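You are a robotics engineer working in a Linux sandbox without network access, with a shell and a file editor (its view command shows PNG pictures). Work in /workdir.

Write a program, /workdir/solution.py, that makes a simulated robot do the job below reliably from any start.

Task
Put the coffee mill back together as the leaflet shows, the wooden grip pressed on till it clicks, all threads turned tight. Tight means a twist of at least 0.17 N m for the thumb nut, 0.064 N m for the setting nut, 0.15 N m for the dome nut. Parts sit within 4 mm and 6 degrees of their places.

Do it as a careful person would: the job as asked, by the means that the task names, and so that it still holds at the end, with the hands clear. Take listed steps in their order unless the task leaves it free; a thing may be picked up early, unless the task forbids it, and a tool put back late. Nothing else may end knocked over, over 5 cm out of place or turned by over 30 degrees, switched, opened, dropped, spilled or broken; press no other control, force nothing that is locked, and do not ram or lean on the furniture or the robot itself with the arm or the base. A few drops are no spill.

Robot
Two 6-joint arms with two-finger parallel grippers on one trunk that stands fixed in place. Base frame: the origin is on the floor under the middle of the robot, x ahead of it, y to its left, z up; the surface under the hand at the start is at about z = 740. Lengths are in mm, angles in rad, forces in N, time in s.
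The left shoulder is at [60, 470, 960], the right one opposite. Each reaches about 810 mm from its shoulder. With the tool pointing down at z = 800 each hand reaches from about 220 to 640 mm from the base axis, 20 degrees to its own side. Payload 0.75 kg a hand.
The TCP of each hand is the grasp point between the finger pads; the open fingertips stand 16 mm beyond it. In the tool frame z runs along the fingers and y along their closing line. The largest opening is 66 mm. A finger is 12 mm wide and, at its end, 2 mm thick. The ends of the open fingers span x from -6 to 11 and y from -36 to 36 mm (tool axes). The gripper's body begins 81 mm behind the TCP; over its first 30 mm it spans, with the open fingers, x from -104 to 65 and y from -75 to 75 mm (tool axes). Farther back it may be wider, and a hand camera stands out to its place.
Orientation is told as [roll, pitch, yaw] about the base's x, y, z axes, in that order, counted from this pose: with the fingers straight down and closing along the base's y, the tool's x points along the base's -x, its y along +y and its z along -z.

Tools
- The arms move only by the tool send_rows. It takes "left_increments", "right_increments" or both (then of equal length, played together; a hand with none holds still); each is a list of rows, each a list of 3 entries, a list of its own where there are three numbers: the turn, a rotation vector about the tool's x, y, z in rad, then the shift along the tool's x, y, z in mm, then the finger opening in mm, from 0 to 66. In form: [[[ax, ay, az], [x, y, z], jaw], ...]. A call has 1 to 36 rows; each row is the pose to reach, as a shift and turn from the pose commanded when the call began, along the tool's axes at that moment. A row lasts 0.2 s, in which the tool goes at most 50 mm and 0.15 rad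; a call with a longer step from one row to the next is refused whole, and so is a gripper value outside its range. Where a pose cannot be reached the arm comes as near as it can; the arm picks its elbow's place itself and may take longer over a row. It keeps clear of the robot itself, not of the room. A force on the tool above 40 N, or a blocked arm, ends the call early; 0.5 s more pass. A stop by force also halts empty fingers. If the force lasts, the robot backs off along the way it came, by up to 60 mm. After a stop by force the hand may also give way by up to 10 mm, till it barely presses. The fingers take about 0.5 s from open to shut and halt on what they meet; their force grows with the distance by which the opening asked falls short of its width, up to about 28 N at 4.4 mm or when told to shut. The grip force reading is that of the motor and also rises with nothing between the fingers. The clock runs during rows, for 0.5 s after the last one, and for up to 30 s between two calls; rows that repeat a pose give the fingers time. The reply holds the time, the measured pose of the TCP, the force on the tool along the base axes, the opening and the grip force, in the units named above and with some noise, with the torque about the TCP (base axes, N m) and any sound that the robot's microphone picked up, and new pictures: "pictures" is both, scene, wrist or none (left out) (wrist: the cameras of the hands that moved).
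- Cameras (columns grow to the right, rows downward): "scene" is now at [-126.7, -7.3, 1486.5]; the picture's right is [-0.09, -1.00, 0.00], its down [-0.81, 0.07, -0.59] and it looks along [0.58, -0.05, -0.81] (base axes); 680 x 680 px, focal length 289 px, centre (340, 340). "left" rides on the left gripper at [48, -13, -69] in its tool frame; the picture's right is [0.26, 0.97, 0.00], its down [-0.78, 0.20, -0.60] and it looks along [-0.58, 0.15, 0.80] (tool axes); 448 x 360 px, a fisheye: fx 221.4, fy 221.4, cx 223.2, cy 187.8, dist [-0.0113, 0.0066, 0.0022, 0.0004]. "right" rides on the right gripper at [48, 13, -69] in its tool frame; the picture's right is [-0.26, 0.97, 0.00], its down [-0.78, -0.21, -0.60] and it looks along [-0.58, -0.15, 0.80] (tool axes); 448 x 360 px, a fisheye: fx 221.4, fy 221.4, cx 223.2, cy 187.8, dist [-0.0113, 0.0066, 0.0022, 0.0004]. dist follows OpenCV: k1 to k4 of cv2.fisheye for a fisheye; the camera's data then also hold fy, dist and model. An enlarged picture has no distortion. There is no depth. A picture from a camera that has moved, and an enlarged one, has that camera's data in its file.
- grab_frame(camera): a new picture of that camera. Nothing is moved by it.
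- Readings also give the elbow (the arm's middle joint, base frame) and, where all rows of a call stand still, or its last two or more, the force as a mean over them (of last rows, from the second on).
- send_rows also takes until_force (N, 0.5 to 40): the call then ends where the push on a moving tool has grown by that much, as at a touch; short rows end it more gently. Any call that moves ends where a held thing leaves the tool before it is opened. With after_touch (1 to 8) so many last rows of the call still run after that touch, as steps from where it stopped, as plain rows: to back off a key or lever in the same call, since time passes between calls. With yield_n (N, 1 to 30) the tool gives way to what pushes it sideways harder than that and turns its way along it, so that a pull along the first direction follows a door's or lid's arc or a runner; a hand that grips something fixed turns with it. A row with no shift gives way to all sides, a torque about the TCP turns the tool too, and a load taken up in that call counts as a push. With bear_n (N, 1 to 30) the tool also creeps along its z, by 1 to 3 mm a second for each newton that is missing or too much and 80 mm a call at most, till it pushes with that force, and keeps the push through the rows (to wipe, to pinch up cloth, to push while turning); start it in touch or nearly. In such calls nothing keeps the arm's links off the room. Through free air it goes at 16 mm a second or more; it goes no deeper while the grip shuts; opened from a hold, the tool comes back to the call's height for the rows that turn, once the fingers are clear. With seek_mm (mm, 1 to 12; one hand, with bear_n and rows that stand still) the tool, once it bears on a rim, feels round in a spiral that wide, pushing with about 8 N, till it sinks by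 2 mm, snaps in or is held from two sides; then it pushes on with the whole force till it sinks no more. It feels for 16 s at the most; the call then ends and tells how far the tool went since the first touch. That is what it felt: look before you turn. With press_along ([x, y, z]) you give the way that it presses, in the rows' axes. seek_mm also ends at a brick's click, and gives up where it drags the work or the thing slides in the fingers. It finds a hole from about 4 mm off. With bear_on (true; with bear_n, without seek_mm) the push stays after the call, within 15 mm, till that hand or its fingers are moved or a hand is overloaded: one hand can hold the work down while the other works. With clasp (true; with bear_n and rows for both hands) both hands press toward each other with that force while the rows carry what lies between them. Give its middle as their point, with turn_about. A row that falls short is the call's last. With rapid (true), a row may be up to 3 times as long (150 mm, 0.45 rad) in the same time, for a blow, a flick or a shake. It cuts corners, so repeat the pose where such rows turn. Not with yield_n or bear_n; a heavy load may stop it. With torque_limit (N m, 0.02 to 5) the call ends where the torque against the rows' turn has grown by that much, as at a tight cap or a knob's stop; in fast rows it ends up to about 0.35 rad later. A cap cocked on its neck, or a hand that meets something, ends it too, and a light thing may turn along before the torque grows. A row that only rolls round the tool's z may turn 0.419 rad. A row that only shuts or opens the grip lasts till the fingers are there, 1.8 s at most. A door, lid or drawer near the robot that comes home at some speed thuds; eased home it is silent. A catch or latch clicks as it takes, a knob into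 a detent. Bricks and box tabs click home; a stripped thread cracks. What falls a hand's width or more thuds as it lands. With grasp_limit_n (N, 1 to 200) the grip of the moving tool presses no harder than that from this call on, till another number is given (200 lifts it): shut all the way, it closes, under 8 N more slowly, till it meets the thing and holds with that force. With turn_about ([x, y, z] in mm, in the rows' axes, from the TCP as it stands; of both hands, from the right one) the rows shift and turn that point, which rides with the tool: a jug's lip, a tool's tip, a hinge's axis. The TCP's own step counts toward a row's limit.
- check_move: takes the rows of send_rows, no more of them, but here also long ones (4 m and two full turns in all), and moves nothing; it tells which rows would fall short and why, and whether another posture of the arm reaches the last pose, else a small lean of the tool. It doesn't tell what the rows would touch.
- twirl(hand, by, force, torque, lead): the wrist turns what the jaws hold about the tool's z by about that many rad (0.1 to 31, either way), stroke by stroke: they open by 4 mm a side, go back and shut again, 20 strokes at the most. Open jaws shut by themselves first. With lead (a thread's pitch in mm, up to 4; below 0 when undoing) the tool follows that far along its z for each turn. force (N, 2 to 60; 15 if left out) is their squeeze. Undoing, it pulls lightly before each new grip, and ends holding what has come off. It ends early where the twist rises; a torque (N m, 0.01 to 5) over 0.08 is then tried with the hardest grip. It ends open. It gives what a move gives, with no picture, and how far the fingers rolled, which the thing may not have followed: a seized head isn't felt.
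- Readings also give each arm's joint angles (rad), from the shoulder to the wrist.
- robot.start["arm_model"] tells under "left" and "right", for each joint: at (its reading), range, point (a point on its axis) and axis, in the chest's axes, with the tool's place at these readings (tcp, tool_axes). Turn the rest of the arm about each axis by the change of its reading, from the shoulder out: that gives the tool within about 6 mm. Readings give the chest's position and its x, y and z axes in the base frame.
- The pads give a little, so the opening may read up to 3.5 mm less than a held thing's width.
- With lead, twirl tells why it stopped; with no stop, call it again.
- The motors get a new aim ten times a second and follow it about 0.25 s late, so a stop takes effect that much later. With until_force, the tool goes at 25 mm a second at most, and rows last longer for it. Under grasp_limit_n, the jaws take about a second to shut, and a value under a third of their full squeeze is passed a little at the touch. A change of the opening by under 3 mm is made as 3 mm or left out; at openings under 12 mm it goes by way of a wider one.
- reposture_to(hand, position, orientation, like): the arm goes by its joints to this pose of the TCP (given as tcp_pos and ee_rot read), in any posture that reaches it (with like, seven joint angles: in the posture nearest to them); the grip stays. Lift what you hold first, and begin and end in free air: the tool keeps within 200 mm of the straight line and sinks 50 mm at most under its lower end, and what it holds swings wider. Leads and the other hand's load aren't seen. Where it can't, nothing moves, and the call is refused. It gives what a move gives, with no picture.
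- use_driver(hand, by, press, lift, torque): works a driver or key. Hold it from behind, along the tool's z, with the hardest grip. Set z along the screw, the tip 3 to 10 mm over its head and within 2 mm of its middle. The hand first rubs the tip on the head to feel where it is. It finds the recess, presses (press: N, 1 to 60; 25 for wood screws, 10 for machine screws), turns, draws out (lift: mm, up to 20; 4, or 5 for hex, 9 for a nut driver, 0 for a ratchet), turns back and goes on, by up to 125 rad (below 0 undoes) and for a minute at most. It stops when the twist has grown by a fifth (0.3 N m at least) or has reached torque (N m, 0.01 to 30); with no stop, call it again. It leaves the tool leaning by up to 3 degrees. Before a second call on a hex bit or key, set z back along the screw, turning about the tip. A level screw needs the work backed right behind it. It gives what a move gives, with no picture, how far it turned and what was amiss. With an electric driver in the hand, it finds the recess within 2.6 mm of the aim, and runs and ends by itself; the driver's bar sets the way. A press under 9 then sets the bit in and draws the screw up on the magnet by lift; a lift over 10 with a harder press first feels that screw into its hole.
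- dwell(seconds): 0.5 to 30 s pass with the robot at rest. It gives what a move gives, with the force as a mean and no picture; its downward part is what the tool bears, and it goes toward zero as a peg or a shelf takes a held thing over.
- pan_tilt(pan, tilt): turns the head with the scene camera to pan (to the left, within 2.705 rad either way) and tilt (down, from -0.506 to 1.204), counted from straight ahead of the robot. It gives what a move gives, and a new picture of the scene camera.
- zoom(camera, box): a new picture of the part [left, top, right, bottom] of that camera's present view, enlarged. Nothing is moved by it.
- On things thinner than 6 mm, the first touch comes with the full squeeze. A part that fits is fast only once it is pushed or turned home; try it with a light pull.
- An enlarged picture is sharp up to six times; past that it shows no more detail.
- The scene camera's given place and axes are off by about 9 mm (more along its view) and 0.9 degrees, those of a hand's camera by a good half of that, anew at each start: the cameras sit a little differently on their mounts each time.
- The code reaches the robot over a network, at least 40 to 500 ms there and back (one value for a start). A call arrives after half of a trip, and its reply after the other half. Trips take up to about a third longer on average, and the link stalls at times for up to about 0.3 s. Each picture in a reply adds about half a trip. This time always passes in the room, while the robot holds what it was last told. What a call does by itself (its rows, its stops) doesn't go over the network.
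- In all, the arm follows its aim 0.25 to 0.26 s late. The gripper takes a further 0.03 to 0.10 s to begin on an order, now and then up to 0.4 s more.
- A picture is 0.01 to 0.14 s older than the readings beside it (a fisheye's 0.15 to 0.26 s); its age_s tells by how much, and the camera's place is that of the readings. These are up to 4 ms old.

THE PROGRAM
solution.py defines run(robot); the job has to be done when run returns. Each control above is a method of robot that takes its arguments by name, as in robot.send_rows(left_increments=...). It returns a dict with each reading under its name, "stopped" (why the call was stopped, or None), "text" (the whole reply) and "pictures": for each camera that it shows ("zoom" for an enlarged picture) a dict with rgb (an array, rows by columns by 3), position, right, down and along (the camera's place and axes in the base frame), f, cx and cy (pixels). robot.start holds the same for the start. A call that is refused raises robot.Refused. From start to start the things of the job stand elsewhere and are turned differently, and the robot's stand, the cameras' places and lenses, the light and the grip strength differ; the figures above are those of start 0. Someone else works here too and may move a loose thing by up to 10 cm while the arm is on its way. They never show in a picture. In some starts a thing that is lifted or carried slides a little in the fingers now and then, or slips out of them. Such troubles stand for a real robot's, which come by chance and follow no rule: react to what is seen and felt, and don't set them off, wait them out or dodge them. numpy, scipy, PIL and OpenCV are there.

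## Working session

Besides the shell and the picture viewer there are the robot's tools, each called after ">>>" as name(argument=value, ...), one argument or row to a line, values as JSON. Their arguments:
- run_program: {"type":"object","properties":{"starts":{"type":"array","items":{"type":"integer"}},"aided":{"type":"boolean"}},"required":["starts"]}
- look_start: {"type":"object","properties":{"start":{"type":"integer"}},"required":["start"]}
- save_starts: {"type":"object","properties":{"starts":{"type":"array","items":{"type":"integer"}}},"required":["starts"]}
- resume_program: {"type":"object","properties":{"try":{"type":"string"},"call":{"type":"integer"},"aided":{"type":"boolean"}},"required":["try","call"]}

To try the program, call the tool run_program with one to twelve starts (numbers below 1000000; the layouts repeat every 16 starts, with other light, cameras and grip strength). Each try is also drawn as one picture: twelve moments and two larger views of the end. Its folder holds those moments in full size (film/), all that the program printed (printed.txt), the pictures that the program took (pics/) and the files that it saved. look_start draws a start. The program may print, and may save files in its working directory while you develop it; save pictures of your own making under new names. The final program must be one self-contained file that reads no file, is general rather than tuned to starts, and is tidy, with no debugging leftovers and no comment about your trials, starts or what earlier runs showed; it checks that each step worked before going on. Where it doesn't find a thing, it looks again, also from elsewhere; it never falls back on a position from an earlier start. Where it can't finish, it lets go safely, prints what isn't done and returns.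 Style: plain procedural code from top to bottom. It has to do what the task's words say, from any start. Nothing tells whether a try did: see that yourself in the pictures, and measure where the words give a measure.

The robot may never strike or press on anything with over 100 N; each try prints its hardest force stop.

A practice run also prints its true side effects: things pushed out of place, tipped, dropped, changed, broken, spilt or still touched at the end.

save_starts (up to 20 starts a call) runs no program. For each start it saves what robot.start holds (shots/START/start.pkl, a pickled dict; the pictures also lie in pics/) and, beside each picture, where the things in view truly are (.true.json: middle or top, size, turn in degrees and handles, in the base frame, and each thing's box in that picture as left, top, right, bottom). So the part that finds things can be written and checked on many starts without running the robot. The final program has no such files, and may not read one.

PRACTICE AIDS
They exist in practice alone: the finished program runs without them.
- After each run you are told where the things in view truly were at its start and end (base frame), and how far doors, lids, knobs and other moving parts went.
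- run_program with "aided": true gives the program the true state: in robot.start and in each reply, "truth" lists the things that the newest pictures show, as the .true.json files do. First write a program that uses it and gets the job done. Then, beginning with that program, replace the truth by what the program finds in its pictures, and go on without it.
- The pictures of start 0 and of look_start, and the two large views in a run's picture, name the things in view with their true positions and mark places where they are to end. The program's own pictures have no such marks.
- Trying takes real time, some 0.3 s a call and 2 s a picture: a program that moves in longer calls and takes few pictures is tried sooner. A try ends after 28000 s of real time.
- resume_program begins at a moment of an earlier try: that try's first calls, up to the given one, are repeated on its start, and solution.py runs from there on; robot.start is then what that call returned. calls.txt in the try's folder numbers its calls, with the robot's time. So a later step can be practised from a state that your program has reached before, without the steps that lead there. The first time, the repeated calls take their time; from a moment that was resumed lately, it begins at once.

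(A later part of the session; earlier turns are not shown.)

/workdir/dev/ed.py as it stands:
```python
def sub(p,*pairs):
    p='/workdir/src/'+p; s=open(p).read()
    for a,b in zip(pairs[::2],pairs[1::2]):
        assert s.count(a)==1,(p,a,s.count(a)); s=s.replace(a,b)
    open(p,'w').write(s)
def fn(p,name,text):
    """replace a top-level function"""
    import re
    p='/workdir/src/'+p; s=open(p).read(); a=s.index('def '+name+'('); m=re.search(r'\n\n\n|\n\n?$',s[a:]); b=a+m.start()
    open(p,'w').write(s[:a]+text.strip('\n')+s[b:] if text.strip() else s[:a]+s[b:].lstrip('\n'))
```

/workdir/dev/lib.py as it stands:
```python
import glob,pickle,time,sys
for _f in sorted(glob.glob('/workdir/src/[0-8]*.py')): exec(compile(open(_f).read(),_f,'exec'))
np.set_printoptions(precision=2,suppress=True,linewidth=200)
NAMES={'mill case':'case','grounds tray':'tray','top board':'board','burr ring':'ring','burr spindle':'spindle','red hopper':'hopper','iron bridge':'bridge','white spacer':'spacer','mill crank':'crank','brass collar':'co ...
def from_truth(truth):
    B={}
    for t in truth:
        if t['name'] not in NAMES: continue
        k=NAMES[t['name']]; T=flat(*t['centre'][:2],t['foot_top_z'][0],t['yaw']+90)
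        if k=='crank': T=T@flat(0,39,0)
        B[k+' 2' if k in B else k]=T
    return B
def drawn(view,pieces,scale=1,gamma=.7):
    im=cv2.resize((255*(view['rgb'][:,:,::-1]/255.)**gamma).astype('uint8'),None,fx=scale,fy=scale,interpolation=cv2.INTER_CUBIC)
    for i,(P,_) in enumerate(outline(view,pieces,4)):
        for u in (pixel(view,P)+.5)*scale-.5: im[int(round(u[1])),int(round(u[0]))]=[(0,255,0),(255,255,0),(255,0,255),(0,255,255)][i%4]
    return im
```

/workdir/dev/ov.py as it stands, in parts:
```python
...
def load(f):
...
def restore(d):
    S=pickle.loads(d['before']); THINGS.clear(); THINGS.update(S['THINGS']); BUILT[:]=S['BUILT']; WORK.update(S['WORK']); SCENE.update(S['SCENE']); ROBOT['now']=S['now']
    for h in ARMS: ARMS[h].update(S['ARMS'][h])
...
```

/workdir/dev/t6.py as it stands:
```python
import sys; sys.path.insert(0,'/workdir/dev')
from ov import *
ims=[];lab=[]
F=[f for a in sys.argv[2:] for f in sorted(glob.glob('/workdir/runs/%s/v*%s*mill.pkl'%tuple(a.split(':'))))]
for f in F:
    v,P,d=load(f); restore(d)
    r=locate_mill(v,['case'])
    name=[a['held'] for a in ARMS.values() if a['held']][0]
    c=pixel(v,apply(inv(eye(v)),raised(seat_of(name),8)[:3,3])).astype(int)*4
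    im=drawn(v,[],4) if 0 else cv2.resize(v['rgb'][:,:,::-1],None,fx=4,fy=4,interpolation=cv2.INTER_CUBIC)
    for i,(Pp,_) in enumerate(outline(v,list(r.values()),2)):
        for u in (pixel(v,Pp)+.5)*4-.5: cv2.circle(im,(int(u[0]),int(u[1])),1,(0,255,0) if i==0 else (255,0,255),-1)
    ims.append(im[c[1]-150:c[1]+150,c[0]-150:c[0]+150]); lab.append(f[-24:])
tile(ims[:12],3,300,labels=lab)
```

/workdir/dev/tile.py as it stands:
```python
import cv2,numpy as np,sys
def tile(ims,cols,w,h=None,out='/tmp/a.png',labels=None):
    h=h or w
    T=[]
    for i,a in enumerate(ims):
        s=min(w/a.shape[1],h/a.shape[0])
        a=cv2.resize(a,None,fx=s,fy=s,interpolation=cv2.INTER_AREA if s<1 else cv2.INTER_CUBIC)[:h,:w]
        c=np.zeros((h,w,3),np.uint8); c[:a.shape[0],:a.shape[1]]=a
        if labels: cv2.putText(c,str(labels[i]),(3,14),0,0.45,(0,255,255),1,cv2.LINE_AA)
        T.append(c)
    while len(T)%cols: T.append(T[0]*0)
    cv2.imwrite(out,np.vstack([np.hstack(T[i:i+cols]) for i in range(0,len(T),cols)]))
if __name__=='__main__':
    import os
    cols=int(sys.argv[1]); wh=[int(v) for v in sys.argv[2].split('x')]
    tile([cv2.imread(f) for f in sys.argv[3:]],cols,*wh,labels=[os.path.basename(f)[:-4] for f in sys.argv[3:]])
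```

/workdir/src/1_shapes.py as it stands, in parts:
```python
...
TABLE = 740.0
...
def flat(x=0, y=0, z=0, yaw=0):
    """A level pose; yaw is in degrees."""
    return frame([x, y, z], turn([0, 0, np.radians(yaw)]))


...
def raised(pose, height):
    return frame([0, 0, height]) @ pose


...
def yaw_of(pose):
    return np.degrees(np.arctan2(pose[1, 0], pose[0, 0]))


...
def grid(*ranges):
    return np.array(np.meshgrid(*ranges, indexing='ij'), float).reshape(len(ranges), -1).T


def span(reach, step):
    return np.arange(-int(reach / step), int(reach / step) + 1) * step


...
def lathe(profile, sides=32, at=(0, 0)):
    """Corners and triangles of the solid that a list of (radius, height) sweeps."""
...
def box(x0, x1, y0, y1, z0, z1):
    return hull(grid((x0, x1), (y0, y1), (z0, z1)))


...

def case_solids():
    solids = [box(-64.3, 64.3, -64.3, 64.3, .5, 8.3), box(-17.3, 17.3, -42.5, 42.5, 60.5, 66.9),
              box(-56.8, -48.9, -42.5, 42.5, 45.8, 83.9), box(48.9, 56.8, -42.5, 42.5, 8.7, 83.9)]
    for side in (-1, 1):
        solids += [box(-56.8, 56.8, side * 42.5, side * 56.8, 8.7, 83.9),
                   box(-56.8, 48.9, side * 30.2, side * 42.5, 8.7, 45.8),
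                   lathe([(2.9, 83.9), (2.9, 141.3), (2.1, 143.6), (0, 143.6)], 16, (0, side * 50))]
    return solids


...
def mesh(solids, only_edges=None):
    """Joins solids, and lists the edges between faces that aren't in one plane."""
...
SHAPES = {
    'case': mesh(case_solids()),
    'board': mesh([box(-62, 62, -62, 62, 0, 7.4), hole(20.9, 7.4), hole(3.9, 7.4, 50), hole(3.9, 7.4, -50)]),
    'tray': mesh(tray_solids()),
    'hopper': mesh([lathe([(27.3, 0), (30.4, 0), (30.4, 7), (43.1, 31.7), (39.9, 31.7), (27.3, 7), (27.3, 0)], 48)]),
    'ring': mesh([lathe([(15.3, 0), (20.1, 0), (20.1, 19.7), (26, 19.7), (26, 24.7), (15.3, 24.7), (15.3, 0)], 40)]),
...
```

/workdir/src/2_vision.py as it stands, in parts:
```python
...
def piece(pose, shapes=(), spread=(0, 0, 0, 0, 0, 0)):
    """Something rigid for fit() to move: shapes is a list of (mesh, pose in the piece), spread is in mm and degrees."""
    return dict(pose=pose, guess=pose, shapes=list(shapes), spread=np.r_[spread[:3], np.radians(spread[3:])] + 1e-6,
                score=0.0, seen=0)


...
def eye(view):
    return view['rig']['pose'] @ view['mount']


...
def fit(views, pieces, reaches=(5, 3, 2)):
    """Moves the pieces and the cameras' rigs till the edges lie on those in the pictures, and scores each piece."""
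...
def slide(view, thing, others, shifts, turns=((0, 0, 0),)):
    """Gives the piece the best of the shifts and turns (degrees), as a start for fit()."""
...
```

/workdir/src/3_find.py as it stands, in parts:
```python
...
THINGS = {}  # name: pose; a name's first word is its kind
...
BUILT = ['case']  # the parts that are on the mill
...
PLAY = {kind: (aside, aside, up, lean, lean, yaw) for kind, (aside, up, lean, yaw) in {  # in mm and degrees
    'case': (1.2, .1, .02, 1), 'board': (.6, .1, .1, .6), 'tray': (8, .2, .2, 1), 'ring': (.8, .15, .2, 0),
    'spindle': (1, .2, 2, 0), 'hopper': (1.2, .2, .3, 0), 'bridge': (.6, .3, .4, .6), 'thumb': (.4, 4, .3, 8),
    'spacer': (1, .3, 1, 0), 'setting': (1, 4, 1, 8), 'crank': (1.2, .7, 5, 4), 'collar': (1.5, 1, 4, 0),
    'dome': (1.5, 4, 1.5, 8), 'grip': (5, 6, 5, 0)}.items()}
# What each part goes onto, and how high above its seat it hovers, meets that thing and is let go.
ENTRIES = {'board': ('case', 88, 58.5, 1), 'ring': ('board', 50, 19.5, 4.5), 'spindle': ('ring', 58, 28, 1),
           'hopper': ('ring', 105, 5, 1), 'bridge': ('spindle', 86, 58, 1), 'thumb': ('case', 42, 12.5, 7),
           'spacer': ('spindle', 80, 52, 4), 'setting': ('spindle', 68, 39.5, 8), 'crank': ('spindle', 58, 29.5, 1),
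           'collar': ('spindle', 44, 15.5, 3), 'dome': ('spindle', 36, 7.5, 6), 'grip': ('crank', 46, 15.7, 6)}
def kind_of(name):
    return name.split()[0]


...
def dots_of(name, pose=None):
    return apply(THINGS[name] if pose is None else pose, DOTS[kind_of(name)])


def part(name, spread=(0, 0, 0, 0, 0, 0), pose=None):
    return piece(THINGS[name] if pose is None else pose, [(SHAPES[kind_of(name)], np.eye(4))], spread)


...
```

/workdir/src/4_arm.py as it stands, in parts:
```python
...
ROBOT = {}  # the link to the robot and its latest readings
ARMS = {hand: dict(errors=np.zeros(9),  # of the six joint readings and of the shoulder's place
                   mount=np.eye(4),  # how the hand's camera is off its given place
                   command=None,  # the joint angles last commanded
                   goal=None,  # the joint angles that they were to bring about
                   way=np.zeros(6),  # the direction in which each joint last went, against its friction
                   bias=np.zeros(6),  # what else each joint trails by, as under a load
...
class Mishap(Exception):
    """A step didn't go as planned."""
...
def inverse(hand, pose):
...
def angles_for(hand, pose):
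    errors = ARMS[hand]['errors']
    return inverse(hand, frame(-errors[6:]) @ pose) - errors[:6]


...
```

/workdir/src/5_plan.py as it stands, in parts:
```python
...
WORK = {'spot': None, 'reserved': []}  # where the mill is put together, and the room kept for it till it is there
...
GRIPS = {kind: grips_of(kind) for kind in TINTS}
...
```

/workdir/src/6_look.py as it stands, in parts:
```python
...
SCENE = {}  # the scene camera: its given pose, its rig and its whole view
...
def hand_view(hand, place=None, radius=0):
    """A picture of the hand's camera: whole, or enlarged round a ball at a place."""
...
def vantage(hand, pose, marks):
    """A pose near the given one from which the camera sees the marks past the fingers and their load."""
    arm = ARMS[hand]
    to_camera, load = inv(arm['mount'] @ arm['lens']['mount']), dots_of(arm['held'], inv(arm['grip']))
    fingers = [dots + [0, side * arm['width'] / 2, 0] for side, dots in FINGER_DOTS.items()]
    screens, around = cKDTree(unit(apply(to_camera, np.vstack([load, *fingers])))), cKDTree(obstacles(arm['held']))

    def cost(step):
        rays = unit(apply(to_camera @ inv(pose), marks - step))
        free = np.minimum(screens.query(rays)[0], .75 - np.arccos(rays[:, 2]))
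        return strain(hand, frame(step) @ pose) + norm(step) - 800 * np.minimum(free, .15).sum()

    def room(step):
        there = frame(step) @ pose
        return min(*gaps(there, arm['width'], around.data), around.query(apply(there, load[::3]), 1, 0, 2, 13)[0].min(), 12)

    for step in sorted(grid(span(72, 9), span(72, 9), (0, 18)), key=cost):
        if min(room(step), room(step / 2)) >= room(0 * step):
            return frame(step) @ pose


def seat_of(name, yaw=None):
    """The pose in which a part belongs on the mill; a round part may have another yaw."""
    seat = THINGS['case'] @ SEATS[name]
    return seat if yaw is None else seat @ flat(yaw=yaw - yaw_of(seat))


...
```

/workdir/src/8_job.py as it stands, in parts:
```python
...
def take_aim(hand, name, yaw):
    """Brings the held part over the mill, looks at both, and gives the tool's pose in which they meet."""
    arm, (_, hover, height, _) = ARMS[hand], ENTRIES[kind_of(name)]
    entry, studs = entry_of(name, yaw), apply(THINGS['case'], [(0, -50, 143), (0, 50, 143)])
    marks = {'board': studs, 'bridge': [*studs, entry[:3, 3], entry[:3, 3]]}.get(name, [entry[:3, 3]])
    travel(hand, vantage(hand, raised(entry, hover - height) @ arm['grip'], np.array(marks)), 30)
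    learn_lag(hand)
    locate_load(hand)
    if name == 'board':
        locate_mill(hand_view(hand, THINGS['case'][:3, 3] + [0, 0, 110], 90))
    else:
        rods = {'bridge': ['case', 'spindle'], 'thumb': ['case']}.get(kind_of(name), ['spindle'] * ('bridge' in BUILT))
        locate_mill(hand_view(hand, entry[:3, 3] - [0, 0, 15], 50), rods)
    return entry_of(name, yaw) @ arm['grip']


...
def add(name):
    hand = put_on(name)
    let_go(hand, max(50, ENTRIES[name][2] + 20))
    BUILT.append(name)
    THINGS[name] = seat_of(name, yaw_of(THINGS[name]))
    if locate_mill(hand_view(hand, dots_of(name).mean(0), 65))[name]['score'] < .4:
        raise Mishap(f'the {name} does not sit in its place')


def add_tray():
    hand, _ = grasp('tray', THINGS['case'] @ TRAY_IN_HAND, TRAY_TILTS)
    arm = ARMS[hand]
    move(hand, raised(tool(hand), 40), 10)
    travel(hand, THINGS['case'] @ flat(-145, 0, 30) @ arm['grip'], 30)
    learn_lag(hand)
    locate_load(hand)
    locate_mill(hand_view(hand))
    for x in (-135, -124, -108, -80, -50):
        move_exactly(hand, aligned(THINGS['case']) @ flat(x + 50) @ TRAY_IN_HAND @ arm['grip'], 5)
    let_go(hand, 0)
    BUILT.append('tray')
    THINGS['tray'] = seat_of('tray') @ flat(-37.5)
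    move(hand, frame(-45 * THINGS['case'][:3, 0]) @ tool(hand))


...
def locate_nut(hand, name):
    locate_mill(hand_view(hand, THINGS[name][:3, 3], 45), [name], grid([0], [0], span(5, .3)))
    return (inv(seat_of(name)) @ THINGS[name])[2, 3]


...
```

View /tmp/a.png

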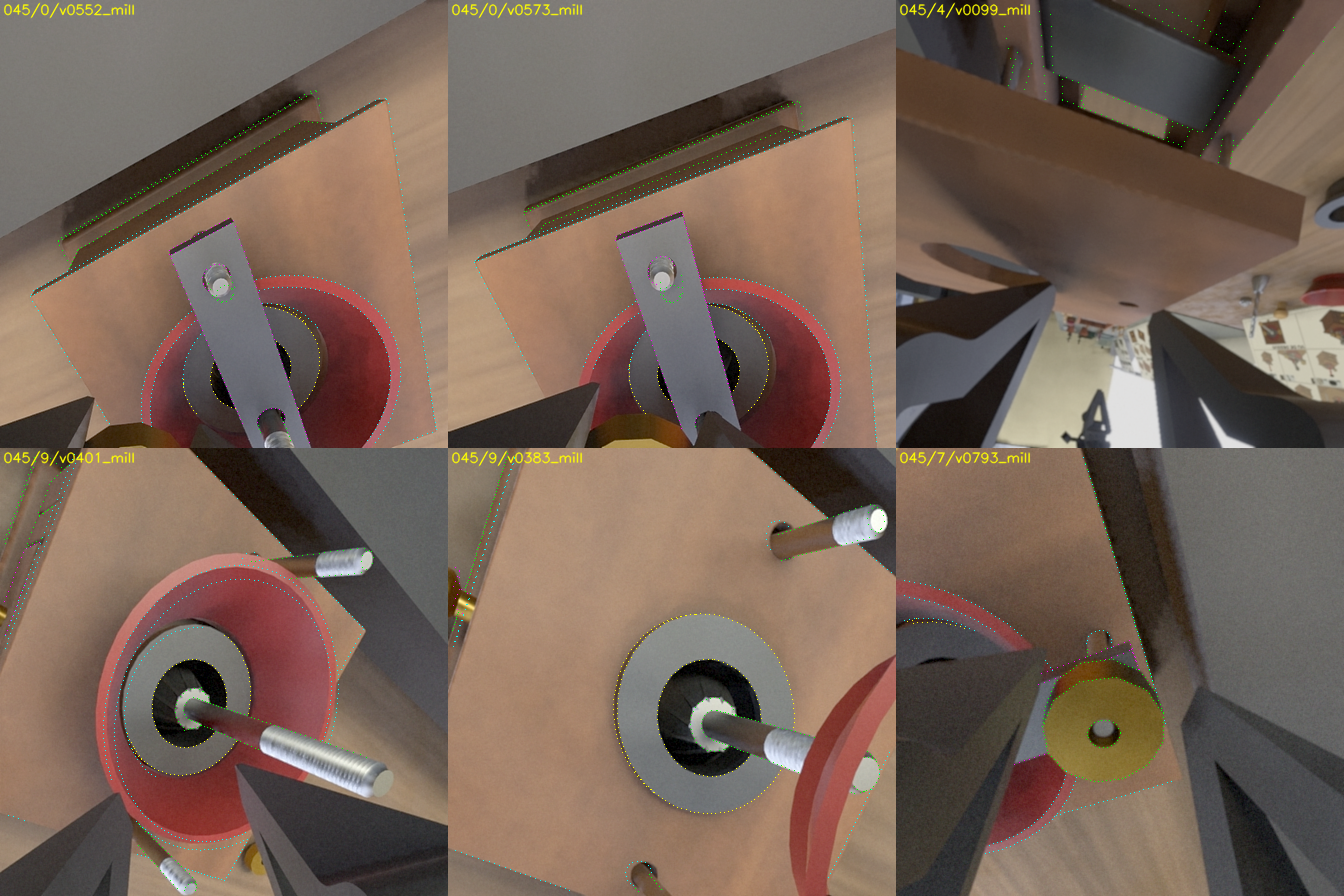

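```bash
cd /workdir; python3 - <<'E'
exec(open('dev/lib.py').read())
L=pickle.load(open('runs/045_start7/calls.pkl','rb'))
for n,c,r in L:
    if 898<=n<=922 or 930<=n<=939:
        if 'left_moment' in r: print(n,c[:5],r['left_joint angles'][-1],r['left_moment'],r['left_force'],r['left_width'],r['left_tcp_pos'])
E
grep -h -A3 " take " runs/045_start*/log.txt | grep -E " take | load " | sed -E 's/\[[0-9]+ [0-9]+s\] //; s/ERR.*//' | awk '{printf "%s | ", substr($0,1,100); if ($1=="load") printf "\n"}' | sed -E 's/\[ ?[0-9. -]+\] az/az/g' | cut -c1-150
```

```text
898 send_ -0.986 [0.06, -0.09, 0.08] [0.1, 0.0, 7.8] 23.9 [208.9, 20.4, 886.2]
899 send_ -1.11 [0.13, 0.06, 0.11] [0.0, 1.8, 8.3] 23.9 [209.0, 20.3, 886.2]
900 send_ -1.206 [0.0, -0.11, 0.14] [-1.6, 3.4, 9.7] 23.8 [209.2, 20.2, 886.3]
901 send_ -1.279 [0.09, 0.04, 0.1] [-0.9, 0.3, 10.0] 23.8 [209.2, 20.2, 886.2]
902 send_ -1.388 [-0.06, -0.09, 0.1] [-1.4, 3.4, 9.9] 23.8 [209.3, 20.1, 886.2]
903 send_ -1.487 [0.02, 0.05, 0.17] [-0.5, -0.6, 10.2] 23.8 [209.3, 20.1, 886.2]
904 send_ -1.574 [0.07, -0.06, 0.17] [0.8, -0.6, 10.3] 23.8 [209.4, 20.0, 886.2]
905 send_ -1.642 [0.04, 0.04, 0.16] [-0.3, -2.0, 9.5] 23.8 [209.3, 20.1, 885.7]
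906 send_ -1.74 [-0.02, -0.04, -0.07] [0.9, -1.1, 7.5] 23.3 [209.6, 20.0, 885.3]
907 send_ -2.056 [0.01, -0.14, 0.22] [-0.9, -0.7, 5.7] 22.1 [210.5, 20.0, 884.6]
908 dwell -2.063 [-0.04, -0.08, 0.12] [0.0, -0.4, 5.9] 22.1 [210.5, 20.0, 884.6]
909 send_ -2.129 [0.06, 0.0, 0.26] [2.4, -3.8, 9.1] 22.2 [210.5, 19.9, 884.4]
910 dwell -2.135 [0.04, 0.03, 0.15] [1.2, -2.8, 10.3] 22.1 [210.5, 19.9, 884.4]
911 send_ -2.213 [-0.07, 0.01, 0.2] [-1.0, -1.3, 6.7] 22.2 [210.3, 19.9, 884.3]
912 dwell -2.213 [-0.15, 0.07, 0.15] [-0.1, -0.7, 7.9] 22.2 [210.2, 20.0, 884.3]
913 send_ -2.292 [0.06, -0.12, 0.28] [1.1, -1.2, 6.9] 22.2 [209.7, 19.8, 884.6]
914 dwell -2.297 [0.05, -0.12, 0.16] [1.1, -1.8, 7.5] 22.2 [209.7, 19.8, 884.6]
915 send_ -2.365 [0.04, 0.05, 0.4] [1.2, -2.7, 8.3] 22.4 [209.8, 19.7, 884.5]
916 dwell -2.372 [0.03, -0.02, 0.18] [1.4, -2.7, 8.2] 22.4 [209.8, 19.7, 884.5]
917 send_ -2.445 [-0.08, 0.05, 0.36] [-0.5, -2.5, 7.9] 22.4 [209.9, 19.6, 884.4]
918 dwell -2.454 [-0.08, -0.05, 0.22] [-1.0, 0.3, 6.9] 22.4 [209.9, 19.6, 884.4]
919 send_ -2.456 [0.16, -0.08, 0.06] [-0.5, 0.4, 0.6] 22.4 [209.7, 19.5, 884.5]
920 send_ -2.456 [0.03, -0.01, 0.01] [0.6, -0.5, -1.0] 33.3 [209.7, 19.5, 884.5]
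921 send_ -2.454 [-0.04, -0.05, -0.05] [-0.2, 0.6, -1.5] 33.3 [209.3, 18.3, 928.6]
922 send_ 0.093 [-0.05, -0.06, 0.01] [-3.6, 7.0, -1.8] 33.3 [260.8, 15.6, 958.3]
930 send_ 2.231 [-0.07, 0.01, -0.02] [-0.2, 0.4, 0.5] 33.3 [303.7, 19.1, 888.6]
931 send_ 2.231 [0.06, 0.01, 0.06] [1.1, -1.4, 0.5] 22.8 [305.3, 19.7, 888.5]
932 send_ 2.232 [-0.1, -0.09, 0.1] [-1.6, 1.7, 9.1] 22.8 [305.6, 19.7, 888.4]
933 send_ 1.93 [0.02, 0.04, 0.37] [-1.3, -0.1, 9.0] 23.4 [304.8, 18.6, 887.8]
934 dwell 1.922 [-0.14, -0.09, 0.22] [-1.0, -0.1, 9.6] 23.4 [304.8, 18.6, 887.8]
935 send_ 1.841 [0.08, -0.02, 0.28] [0.4, -4.5, 11.4] 23.7 [304.2, 18.0, 887.5]
936 send_ 1.749 [-0.01, 0.01, 0.16] [-2.1, 0.0, 8.2] 23.1 [302.6, 17.4, 887.0]
937 send_ 1.504 [0.0, -0.05, 0.16] [-3.7, 0.9, 9.5] 21.6 [299.3, 17.1, 887.0]
938 send_ 1.248 [-0.01, -0.09, 0.01] [-4.9, 1.6, 11.4] 16.2 [295.3, 17.3, 885.5]
939 send_ 0.885 [0.09, 0.01, -0.01] [1.8, -4.4, 2.6] 0.0 [292.9, 16.1, 885.1]
take left thumb az176/t-0 miss [-0.3 -0.2  0.1 -0.1  0.3 -0. ] w 23.0 | take right case az-1/t35 miss [-0.  -0.7 -0.5  0.2  0.1  0.1] w 13.7 | take le
take left tray az16/t-1 miss [ 1.8  3.   1.2 -0.9  0.6 -0.1] w 56.6 | take right tray az59/t36 miss [-1.   2.   1.5 -0.2 -0.9 -0.1] w 55.9 | load 0.88
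take right ring az-60/t12 miss [-0.5 -0.4 -0.4 -0.1  0.   0.5] w 51.4 | load 0.97/401 [-0.7 -0.1  0.   0.2  0.1  0.4] ring [287.   33.7 876.7] y75  | 
take right spindle az31/t12 miss [ 0.  -0.4  0.4  0.  -0.4  0.4] w 6.7 | load 0.93/100 [ 0.8 -0.  -0.3  0.3  0.1 -0. ] spindle [228.   78.5 863.6] y45
take right hopper az-61/t0 miss [-0.7 -0.7 -1.8 -0.1 -0.3  0.4] w 1.2 | load 0.98/262 [ 1.1 -0.5  8.3  0.4 -0.1  0. ] hopper [253.2  71.  925.3] y105 
take right bridge az83/t24 miss [ 1.   0.5  0.4 -0.2  0.3 -0. ] w 17.8 | load 0.95/178 [-1.1  0.1 -1.1 -0.  -0.2  0.2] bridge [245.4  25.1 966.7] y-90
take left thumb az-53/t-0 miss [ 1.7 -0.3 -0.4  0.   0.5  0. ] w 22.6 | load 0.97/194 [-1.6  0.1  0.6 -0.1  0.2  0.2] thumb [332.9  44.5 910.4] y149  
take left thumb 2 az-54/t-1 miss [ 2.5 -0.7  1.5  0.1  0.7  0.3] w 22.8 | load 0.97/198 [-5.1  0.8 -1.7 -0.  -0.2  7.8] thumb 2 [225.8  25.7 925.3] y-
take left tray az-179/t0 miss [-1.2 -1.4  1.8  0.3 -0.2 -0. ] w 55.9 | take right case az83/t43 miss [ 0.6  1.7 -0.9 -0.5  0.4  0.2] w 7.7 | take righ
take left tray az-23/t0 miss [ 0.   0.4  0.1  0.  -0.3 -0. ] w 56.2 | take right tray az8/t-0 miss [ 1.3 -2.   0.3  0.4  0.3 -0.2] w 56.2 | take right
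take right tray az91/t35 miss [-0.4 -1.7 -0.6  0.1  0.2  0.1] w 55.9 | load 0.78/434 [-0.6 -0.1  0.5  0.3  0.1 -0.7] tray [ 263.7 -140.   767. ] y90  
take right ring az-14/t-0 miss [ 1.4 -1.   0.7  0.3  0.2  0.1] w 49.7 | load 0.97/336 [-2.4 -0.3 -0.5 -0.2 -1.   0. ] ring [282.8  35.1 880.7] y62  | 
take right spindle az15/t12 miss [ 0.9 -0.6  1.1 -0.  -0.   0. ] w 6.6 | load 0.82/80 [-1.3  0.3  0.2  0.1 -0.3  0. ] spindle [299.5 -20.2 868.2] y46 
take right hopper az104/t-0 miss [ 0.4 -0.2 -1.9 -0.2  0.3  0.1] w 2.1 | load 0.90/185 [ 1.2 -0.9  1.6 -0.2 -0.7 -0.2] hopper [266.7   6.3 937.2] y47 
take right bridge az99/t-0 miss [ 0.4  1.4  0.4 -0.4  0.1  0.1] w 17.6 | load 0.82/101 [ 0.1 -0.3 -0.1  0.1  1.2  0.1] bridge [272.4 -21.  971.9] y-89
take left thumb az-69/t-0 miss [ 0.9 -0.5  1.9  0.1  0.1  0.1] w 22.2 | load 0.93/210 [-2.  -1.1 -1.6  0.2  0.2 -9.7] thumb [326.2 -11.9 914.7] y41  |
take left thumb 2 az-10/t-0 miss [ 1.3  0.1  1.9 -0.1  0.2  0.1] w 22.2 | load 0.96/202 [-4.2 -1.  -1.8  0.2 -0.2 -4.1] thumb 2 [224.4 -15.2 913.7] y-
take left thumb 2 az17/t-24 miss [ 0.9  0.5  0.9 -0.2  0.1 -0.2] w 22.0 | take right case az-5/t50 miss [ 2.4 -0.6 -0.8  0.4  0.5 -0.3] w 13.7 | take 
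take left tray az-17/t12 miss [ 0.8  0.5  0.8 -0.3  0.2  0. ] w 55.9 | take right tray az0/t35 miss [-0.5  1.5  0.4 -0.4 -0.2  0.2] w 55.9 | load 0.86
take right ring az44/t12 miss [ 0.3 -1.2  1.  -0.1 -0.1  0.1] w 50.9 | load 0.94/405 [ 1.5 -0.6 -0.5  0.4 -0.3  0. ] ring [282.5  45.1 872.8] y-30  | 
take right spindle az28/t0 miss [ 0.2 -0.4  0.5  0.  -0.2  0.5] w 6.5 | load 0.83/105 [ 0.2 -0.  -0.9 -0.2 -0.   0.2] spindle [297.7  -9.1 859.3] y30 
take right hopper az-60/t0 miss [-2.  -0.3  0.7 -0.5 -0.3  0.3] w 1.1 | load 0.95/253 [ 1.6 -0.3 -0.9  0.5  0.9  0.7] hopper [263.   45.4 935.2] y105 
```

```bash
cd /workdir
python3 - <<'E'
exec(open('dev/ed.py').read())
sub('1_shapes.py',"""                   box(-56.8, 48.9, side * 30.2, side * 42.5, 8.7, 45.8),
                   lathe([(2.9, 83.9), (2.9, 141.3), (2.1, 143.6), (0, 143.6)], 16, (0, side * 50))]
    return solids
""","""                   box(-56.8, 48.9, side * 30.2, side * 42.5, 8.7, 45.8), stud(side)]
    return solids
""","def case_solids():","""def stud(side):
    return lathe([(2.9, 83.9), (2.9, 141.3), (2.1, 143.6), (0, 143.6)], 16, (0, side * 50))


def case_solids():""","    'board': mesh(","    'studs': mesh([stud(-1), stud(1)]),\n    'board': mesh(")
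sub('3_find.py',"'thumb': (.4, 4, .3, 8)","'thumb': (1, 4, .3, 8)",
"('case', 88, 58.5, 1)","('case', 88, 58.5, 2.5)","('ring', 58, 28, 1)","('ring', 58, 28, 2.5)","('ring', 105, 5, 1)","('ring', 105, 5, 2.5)","('spindle', 86, 58, 1)","('spindle', 86, 58, 3)","('spindle', 58, 29.5, 1)","('spindle', 58, 29.5, 2.5)")
fn('6_look.py','locate_mill','''
def telling_shapes(name):
    """Once the ring is in, all work is on the mill's top, and of what is under the board only the studs count."""
    if 'ring' in BUILT and name in ('case', 'tray'):
        return [SHAPES['studs']] * (name == 'case')
    return [SHAPES[kind_of(name)]]


def locate_mill(view, loose=(), shifts=grid(span(3, .3), span(3, .3), [0])):
    """Fits the mill to a picture, as a whole and then part by part, and gives the parts' pieces.

    The loose parts may be off by any of the shifts.
    """
    within = {name: inv(THINGS['case']) @ THINGS[name] for name in BUILT}
    mill = piece(flat(*THINGS['case'][:2, 3], TABLE, yaw_of(THINGS['case'])),
                 [(shape, within[name]) for name in BUILT if name not in loose for shape in telling_shapes(name)],
                 (4, 4, 2, .3, .3, 2))
    hiding = [part(name) for name in loose]
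    slide(view, mill, hiding, grid(span(10, .7), span(10, .7), (-2, 0, 2)), grid([0], [0], span(3, 1.5)))
    fit([view], [mill, *hiding], (5, 3))
    if mill['score'] < .4:
        raise Mishap('the mill is not where it was')
    THINGS['case'], pieces = mill['pose'], {}
    for name in BUILT:
        pose, shapes = mill['pose'] @ within[name], [(shape, np.eye(4)) for shape in telling_shapes(name)]
        pieces[name] = dict(piece(seat_of(name, yaw_of(pose)), shapes, PLAY[kind_of(name)]), pose=pose)
    for name in loose:
        others = [piece(pieces[key]['pose'], pieces[key]['shapes']) for key in BUILT if key != name]
        slide(view, pieces[name], others, shifts)
    fit([view], list(pieces.values()))
    THINGS.update({name: thing['pose'] for name, thing in pieces.items()})
    return pieces
''')
sub('6_look.py',"grid(span(72, 9), span(72, 9), (0, 18))","grid(span(108, 9), span(108, 9), (0, 18))")
sub('8_job.py',"[name], grid([0], [0], span(5, .3)))","[name], grid(span(2.5, .5), span(2.5, .5), span(4, .5)))",
"locate_mill(hand_view(hand, THINGS['case'][:3, 3] + [0, 0, 110], 90))","locate_mill(hand_view(hand))",
"dots_of(name).mean(0), 65))[name]","dots_of(name).mean(0), 65), [name])[name]")
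E
cat > dev/t7.py <<'E'
import sys; sys.path.insert(0,'/workdir/dev')
import ov
from ov import *
import re
# replay nut views in sequence
for run,name,lo,hi in (('045_start7','thumb',470,548),('045_start7','thumb 2',730,880),('044_start0','thumb',500,570),('044_start0','thumb 2',600,670)):
    out=[];keep=None
    for f in sorted(glob.glob(f'/workdir/runs/{run}/v*mill.pkl')):
        n=int(f[-13:-9])
        if lo<=n<=hi:
            v,P,d=load(f); restore(d)
            if name not in BUILT: continue
            if keep:
                y=yaw_of(THINGS[name]); THINGS.update(keep); THINGS[name]=THINGS[name]@flat(yaw=y-yaw_of(THINGS[name]))
            ov.hand_view=lambda *a:v
            out.append(locate_nut('left',name)); keep=dict(THINGS)
    print(run,name,np.array(out))
E
python3 dev/t7.py; python3 dev/t6.py case 045_start0:0552 045_start0:0573 045_start0:0661 044_start4:0584 044_start0:0480 044_start0:0583
```

```text
045_start7 thumb [ 5.8   5.6   5.02  4.27  3.64  2.82  1.65  1.3   0.34 -0.78]
045_start7 thumb 2 [5.95 5.72 4.75 3.69 2.85 2.66 2.05 2.06 1.79 1.27 0.17]
044_start0 thumb [5.66 5.53 5.17 4.5  3.77 3.23 2.42 1.65 0.93 0.16]
044_start0 thumb 2 [6.35 6.36 5.6  4.92 4.23 3.35 2.63 1.81 1.09 0.59]
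```

View /tmp/a.png

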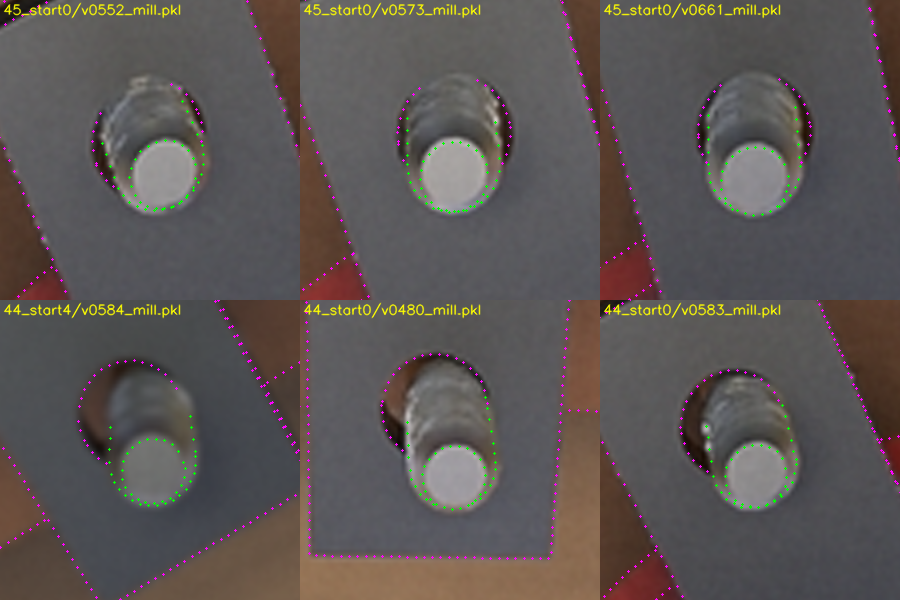

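```bash
cd /workdir; cat >> dev/lib.py <<'E'
def state(run,n):
    S=pickle.load(open(f'/workdir/runs/{run}/state{n}.pkl','rb')); THINGS.clear(); THINGS.update(S['THINGS']); BUILT[:]=S['BUILT']; WORK.update(S['WORK']); SCENE.update(S['SCENE']); ROBOT['now']=S['now']
    for h in ARMS: ARMS[h].update(S['ARMS'][h])
E
grep -v "^     " runs/045_start1/log.txt | sed -n '/errors left/,$p' | grep -v "s\]    " | cut -c1-140; python3 - <<'E'
exec(open('/workdir/dev/lib.py').read())
state('045_start1',2)
print(THINGS['board'][:3,3],yaw_of(THINGS['board']))
for g,w,_ in GRIPS['board']:
    T=THINGS['board']@g; q=angles_for('left',T)
    if q[1]<1.6 and q[2]>.1 and abs(q[5])<2.8: print(g[:3,3],round(-np.degrees(np.arcsin(T[2,0]))),q,angles_for('left',raised(T,60))[2])
LAY=pickle.load(open('/workdir/dev/layouts.pkl','rb'))
for s in range(16):
    B=from_truth(LAY[s])['board']; print(s,B[:2,3],round(yaw_of(B)),round(min(inverse('left',B@g)[1] for g,_,_ in GRIPS['board'] if abs(inverse('left',B@g)[5])<2.6),2),end=' | ')
E
```

```text
[54 90s] errors left [ 0.1 -0.1 -0.4 -0.3 -1.7  2.4] [-3.3 -0.9 -1.5] rms [0.9 0.6 1.2 1.9 1.1 0.6] 6
[54 90s] errors right [-0.3  0.1 -0.4  0.   0.8  0.9] [ 3.3  0.9 -1.3] rms [0.3 0.4 0.9 3.7 2.8 1.4] 6
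[55 90s] ======== step 1 case cpu 8
[55 90s] put_aside tray
[57 99s] locate left False 0.14/550 moved [-1.1 -7.1  1.1] tray [436.6  13.7 741.1] y-6 ERR[ 38.  -79.2   0.7] dy-7.2 t0.0/0
[61 104s] search tray 0.93 tray [402.8  91.6 740. ] y1 ERR[ 4.2 -1.4 -0.4] dy0.2 t0.0/0
[64 116s] locate left True 0.84/475 moved [0.4 0.6 1.6] tray [403.2  92.2 741.6] y1 ERR[ 4.6 -0.9  1.2] dy0.3 t0.0/0
[70 123s] glide True -1 at0 [-0.7  0.3  1.3] end [-1.2  1.1 -1.7  1.5]
[71 124s] take left tray [376.   92.9 769.8] az-179/t0 miss [-1.2 -1.4  1.8  0.3 -0.2 -0. ] w 55.9
[81 139s] glide True 1 at0 [ 0.1  0.5 -0.6] end [ 0.4  0.5 -1.  17.2]
[81 139s] let_go [307.4 198.  769. ] az-120/t-0 w 55.9
[85 144s] locate left True 0.86/475 moved [-0.4  2.5  1.4] tray [320.  222.8 741.4] y59 ERR[ 3.7 -1.7  1. ] dy0.3 t0.0/0
[88 157s] locate right True 0.66/494 moved [ 2.4 -0.7 -0.8] case [638.6 -60.2 739.3] y-7 ERR[ 7.6 -3.2 -0.6] dy-0.4 t0.0/0
[92 162s] glide True -1 at0 [-1.8 -0.9  0.3] end [-1.8 -0.9  0.3  1. ]
[93 164s] take right case [583.6 -59.5 830.1] az83/t43 miss [ 0.6  1.7 -0.9 -0.5  0.4  0.2] w 7.7
[108 191s] glide False 1 
[108 191s] let_go [265.8 -52.8 830.2] az-180/t44 w 7.8
[112 197s] locate right True 0.70/489 moved [-0.1 -1.4 -1.2] case [258.6  -0.8 738.8] y92 ERR[ 7.6 -1.8 -1.2] dy0.7 t0.0/0
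[112 197s] ======== step 2 top board cpu 12
[112 197s] put_aside board
[116 217s] locate left False 0.46/195 moved [ 9.8 -3.2  2.6] board [716.5 136.5 752.4] y25 ERR[14.5 -5.5  2.1] dy-0.4 t0.0/0
[120 224s] search board 0.97 board [706.5 139.7 750. ] y25 ERR[ 4.5 -2.3 -0.3] dy-0.1 t0.0/0
[122 232s] locate left False 0.43/191 moved [10.3 -2.5  2.7] board [716.8 137.2 752.7] y25 ERR[14.8 -4.8  2.4] dy0.1 t0.0/0
[126 239s] search board 0.96 board [706.5 139.7 750. ] y25 ERR[ 4.5 -2.3 -0.3] dy-0.1 t0.0/0
[128 247s] locate left False 0.45/195 moved [ 9.1 -3.4  3.1] board [715.6 136.4 753.1] y25 ERR[13.6 -5.6  2.8] dy-0.4 t0.0/0
[132 254s] search board 0.96 board [706.5 139.7 750. ] y25 ERR[ 4.5 -2.3 -0.3] dy-0.1 t0.0/0
[134 263s] locate left False 0.46/196 moved [ 9.9 -3.1  3.3] board [716.5 136.7 753.3] y25 ERR[14.5 -5.3  3. ] dy-0.3 t0.0/0
[138 269s] search board 0.96 board [706.5 139.7 750. ] y25 ERR[ 4.5 -2.3 -0.3] dy-0.1 t0.0/0
[140 278s] locate left True 0.52/179 moved [ 4.1 -5.8  2.5] board [710.6 133.9 752.5] y25 ERR[ 8.6 -8.1  2.3] dy-0.3 t0.0/0
[140 278s] put_aside board
[140 278s] MISHAP no hand can bring the board to its place
[706.7  139.73 749.84] 24.878827075295693
[-41.2    5.31  21.04] 43 [-0.38  1.46  0.37 -0.67  0.88  1.05] 0.3878993439394264
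[-41.2    6.5   20.59] 50 [-0.36  1.41  0.54 -0.92  0.77  1.31] 0.5733146748803218
[-41.2    7.44  19.98] 56 [-0.34  1.4   0.62 -1.16  0.73  1.54] 0.6740734023328389
[-41.2    5.31  21.04] -43 [-0.38  1.46  0.37 -0.67  0.88 -2.09] 0.3878993439394264
[-41.2    6.5   20.59] -50 [-0.36  1.41  0.54 -0.92  0.77 -1.84] 0.5733146748803218
0 [671. 154.] -18 1.18 | 1 [702. 142.] 25 1.36 | 2 [652. 161.] 16 1.19 | 3 [660. 106.] 5 1.27 | 4 [705. 136.] -4 1.31 | 5 [674. 113.] -6 1.26 | 6 [692. 156.] 2 1.26 | 7 [679. 136.] 30 1.26 | 8 [646. 149.] 17 1.2 | 9 [643. 123.] 10 1.22 | 10 [680. 160.] 20 1.28 | 11 [685. 107.] -30 1.31 | 12 [692. 123.] 8 1.36 | 13 [687. 134.] 25 1.32 | 14 [696. 151.] -32 1.26 | 15 [687. 150.] 29 1.27 | 
```

```bash
cd /workdir; python3 dev/ov.py 045_start1:0116 045_start1:0140 045_start4:0085; python3 - <<'E'
exec(open('/workdir/dev/lib.py').read())
L=pickle.load(open('runs/045_start1/calls.pkl','rb'))
for n,c,r in L:
    if 114<=n<=116 and 'q' in r: print(n,c[:5],r['left_joint angles'],r['q'],r['cmd'])
E
```

```text
(448, 448, 3) 3
114 send_ [0.274, -0.202, 0.0, 1.932, -0.007, 1.449, 0.312] [ 0.29 -0.03  1.76 -0.    1.41  0.27] [ 0.28 -0.04  1.74 -0.    1.41  0.26]
115 send_ [0.339, 1.107, 0.0, 0.866, 1.098, 0.761, -1.457] [-0.34  1.3   0.67 -1.1   0.76  1.46] [-0.34  1.28  0.66 -1.11  0.76  1.46]
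```

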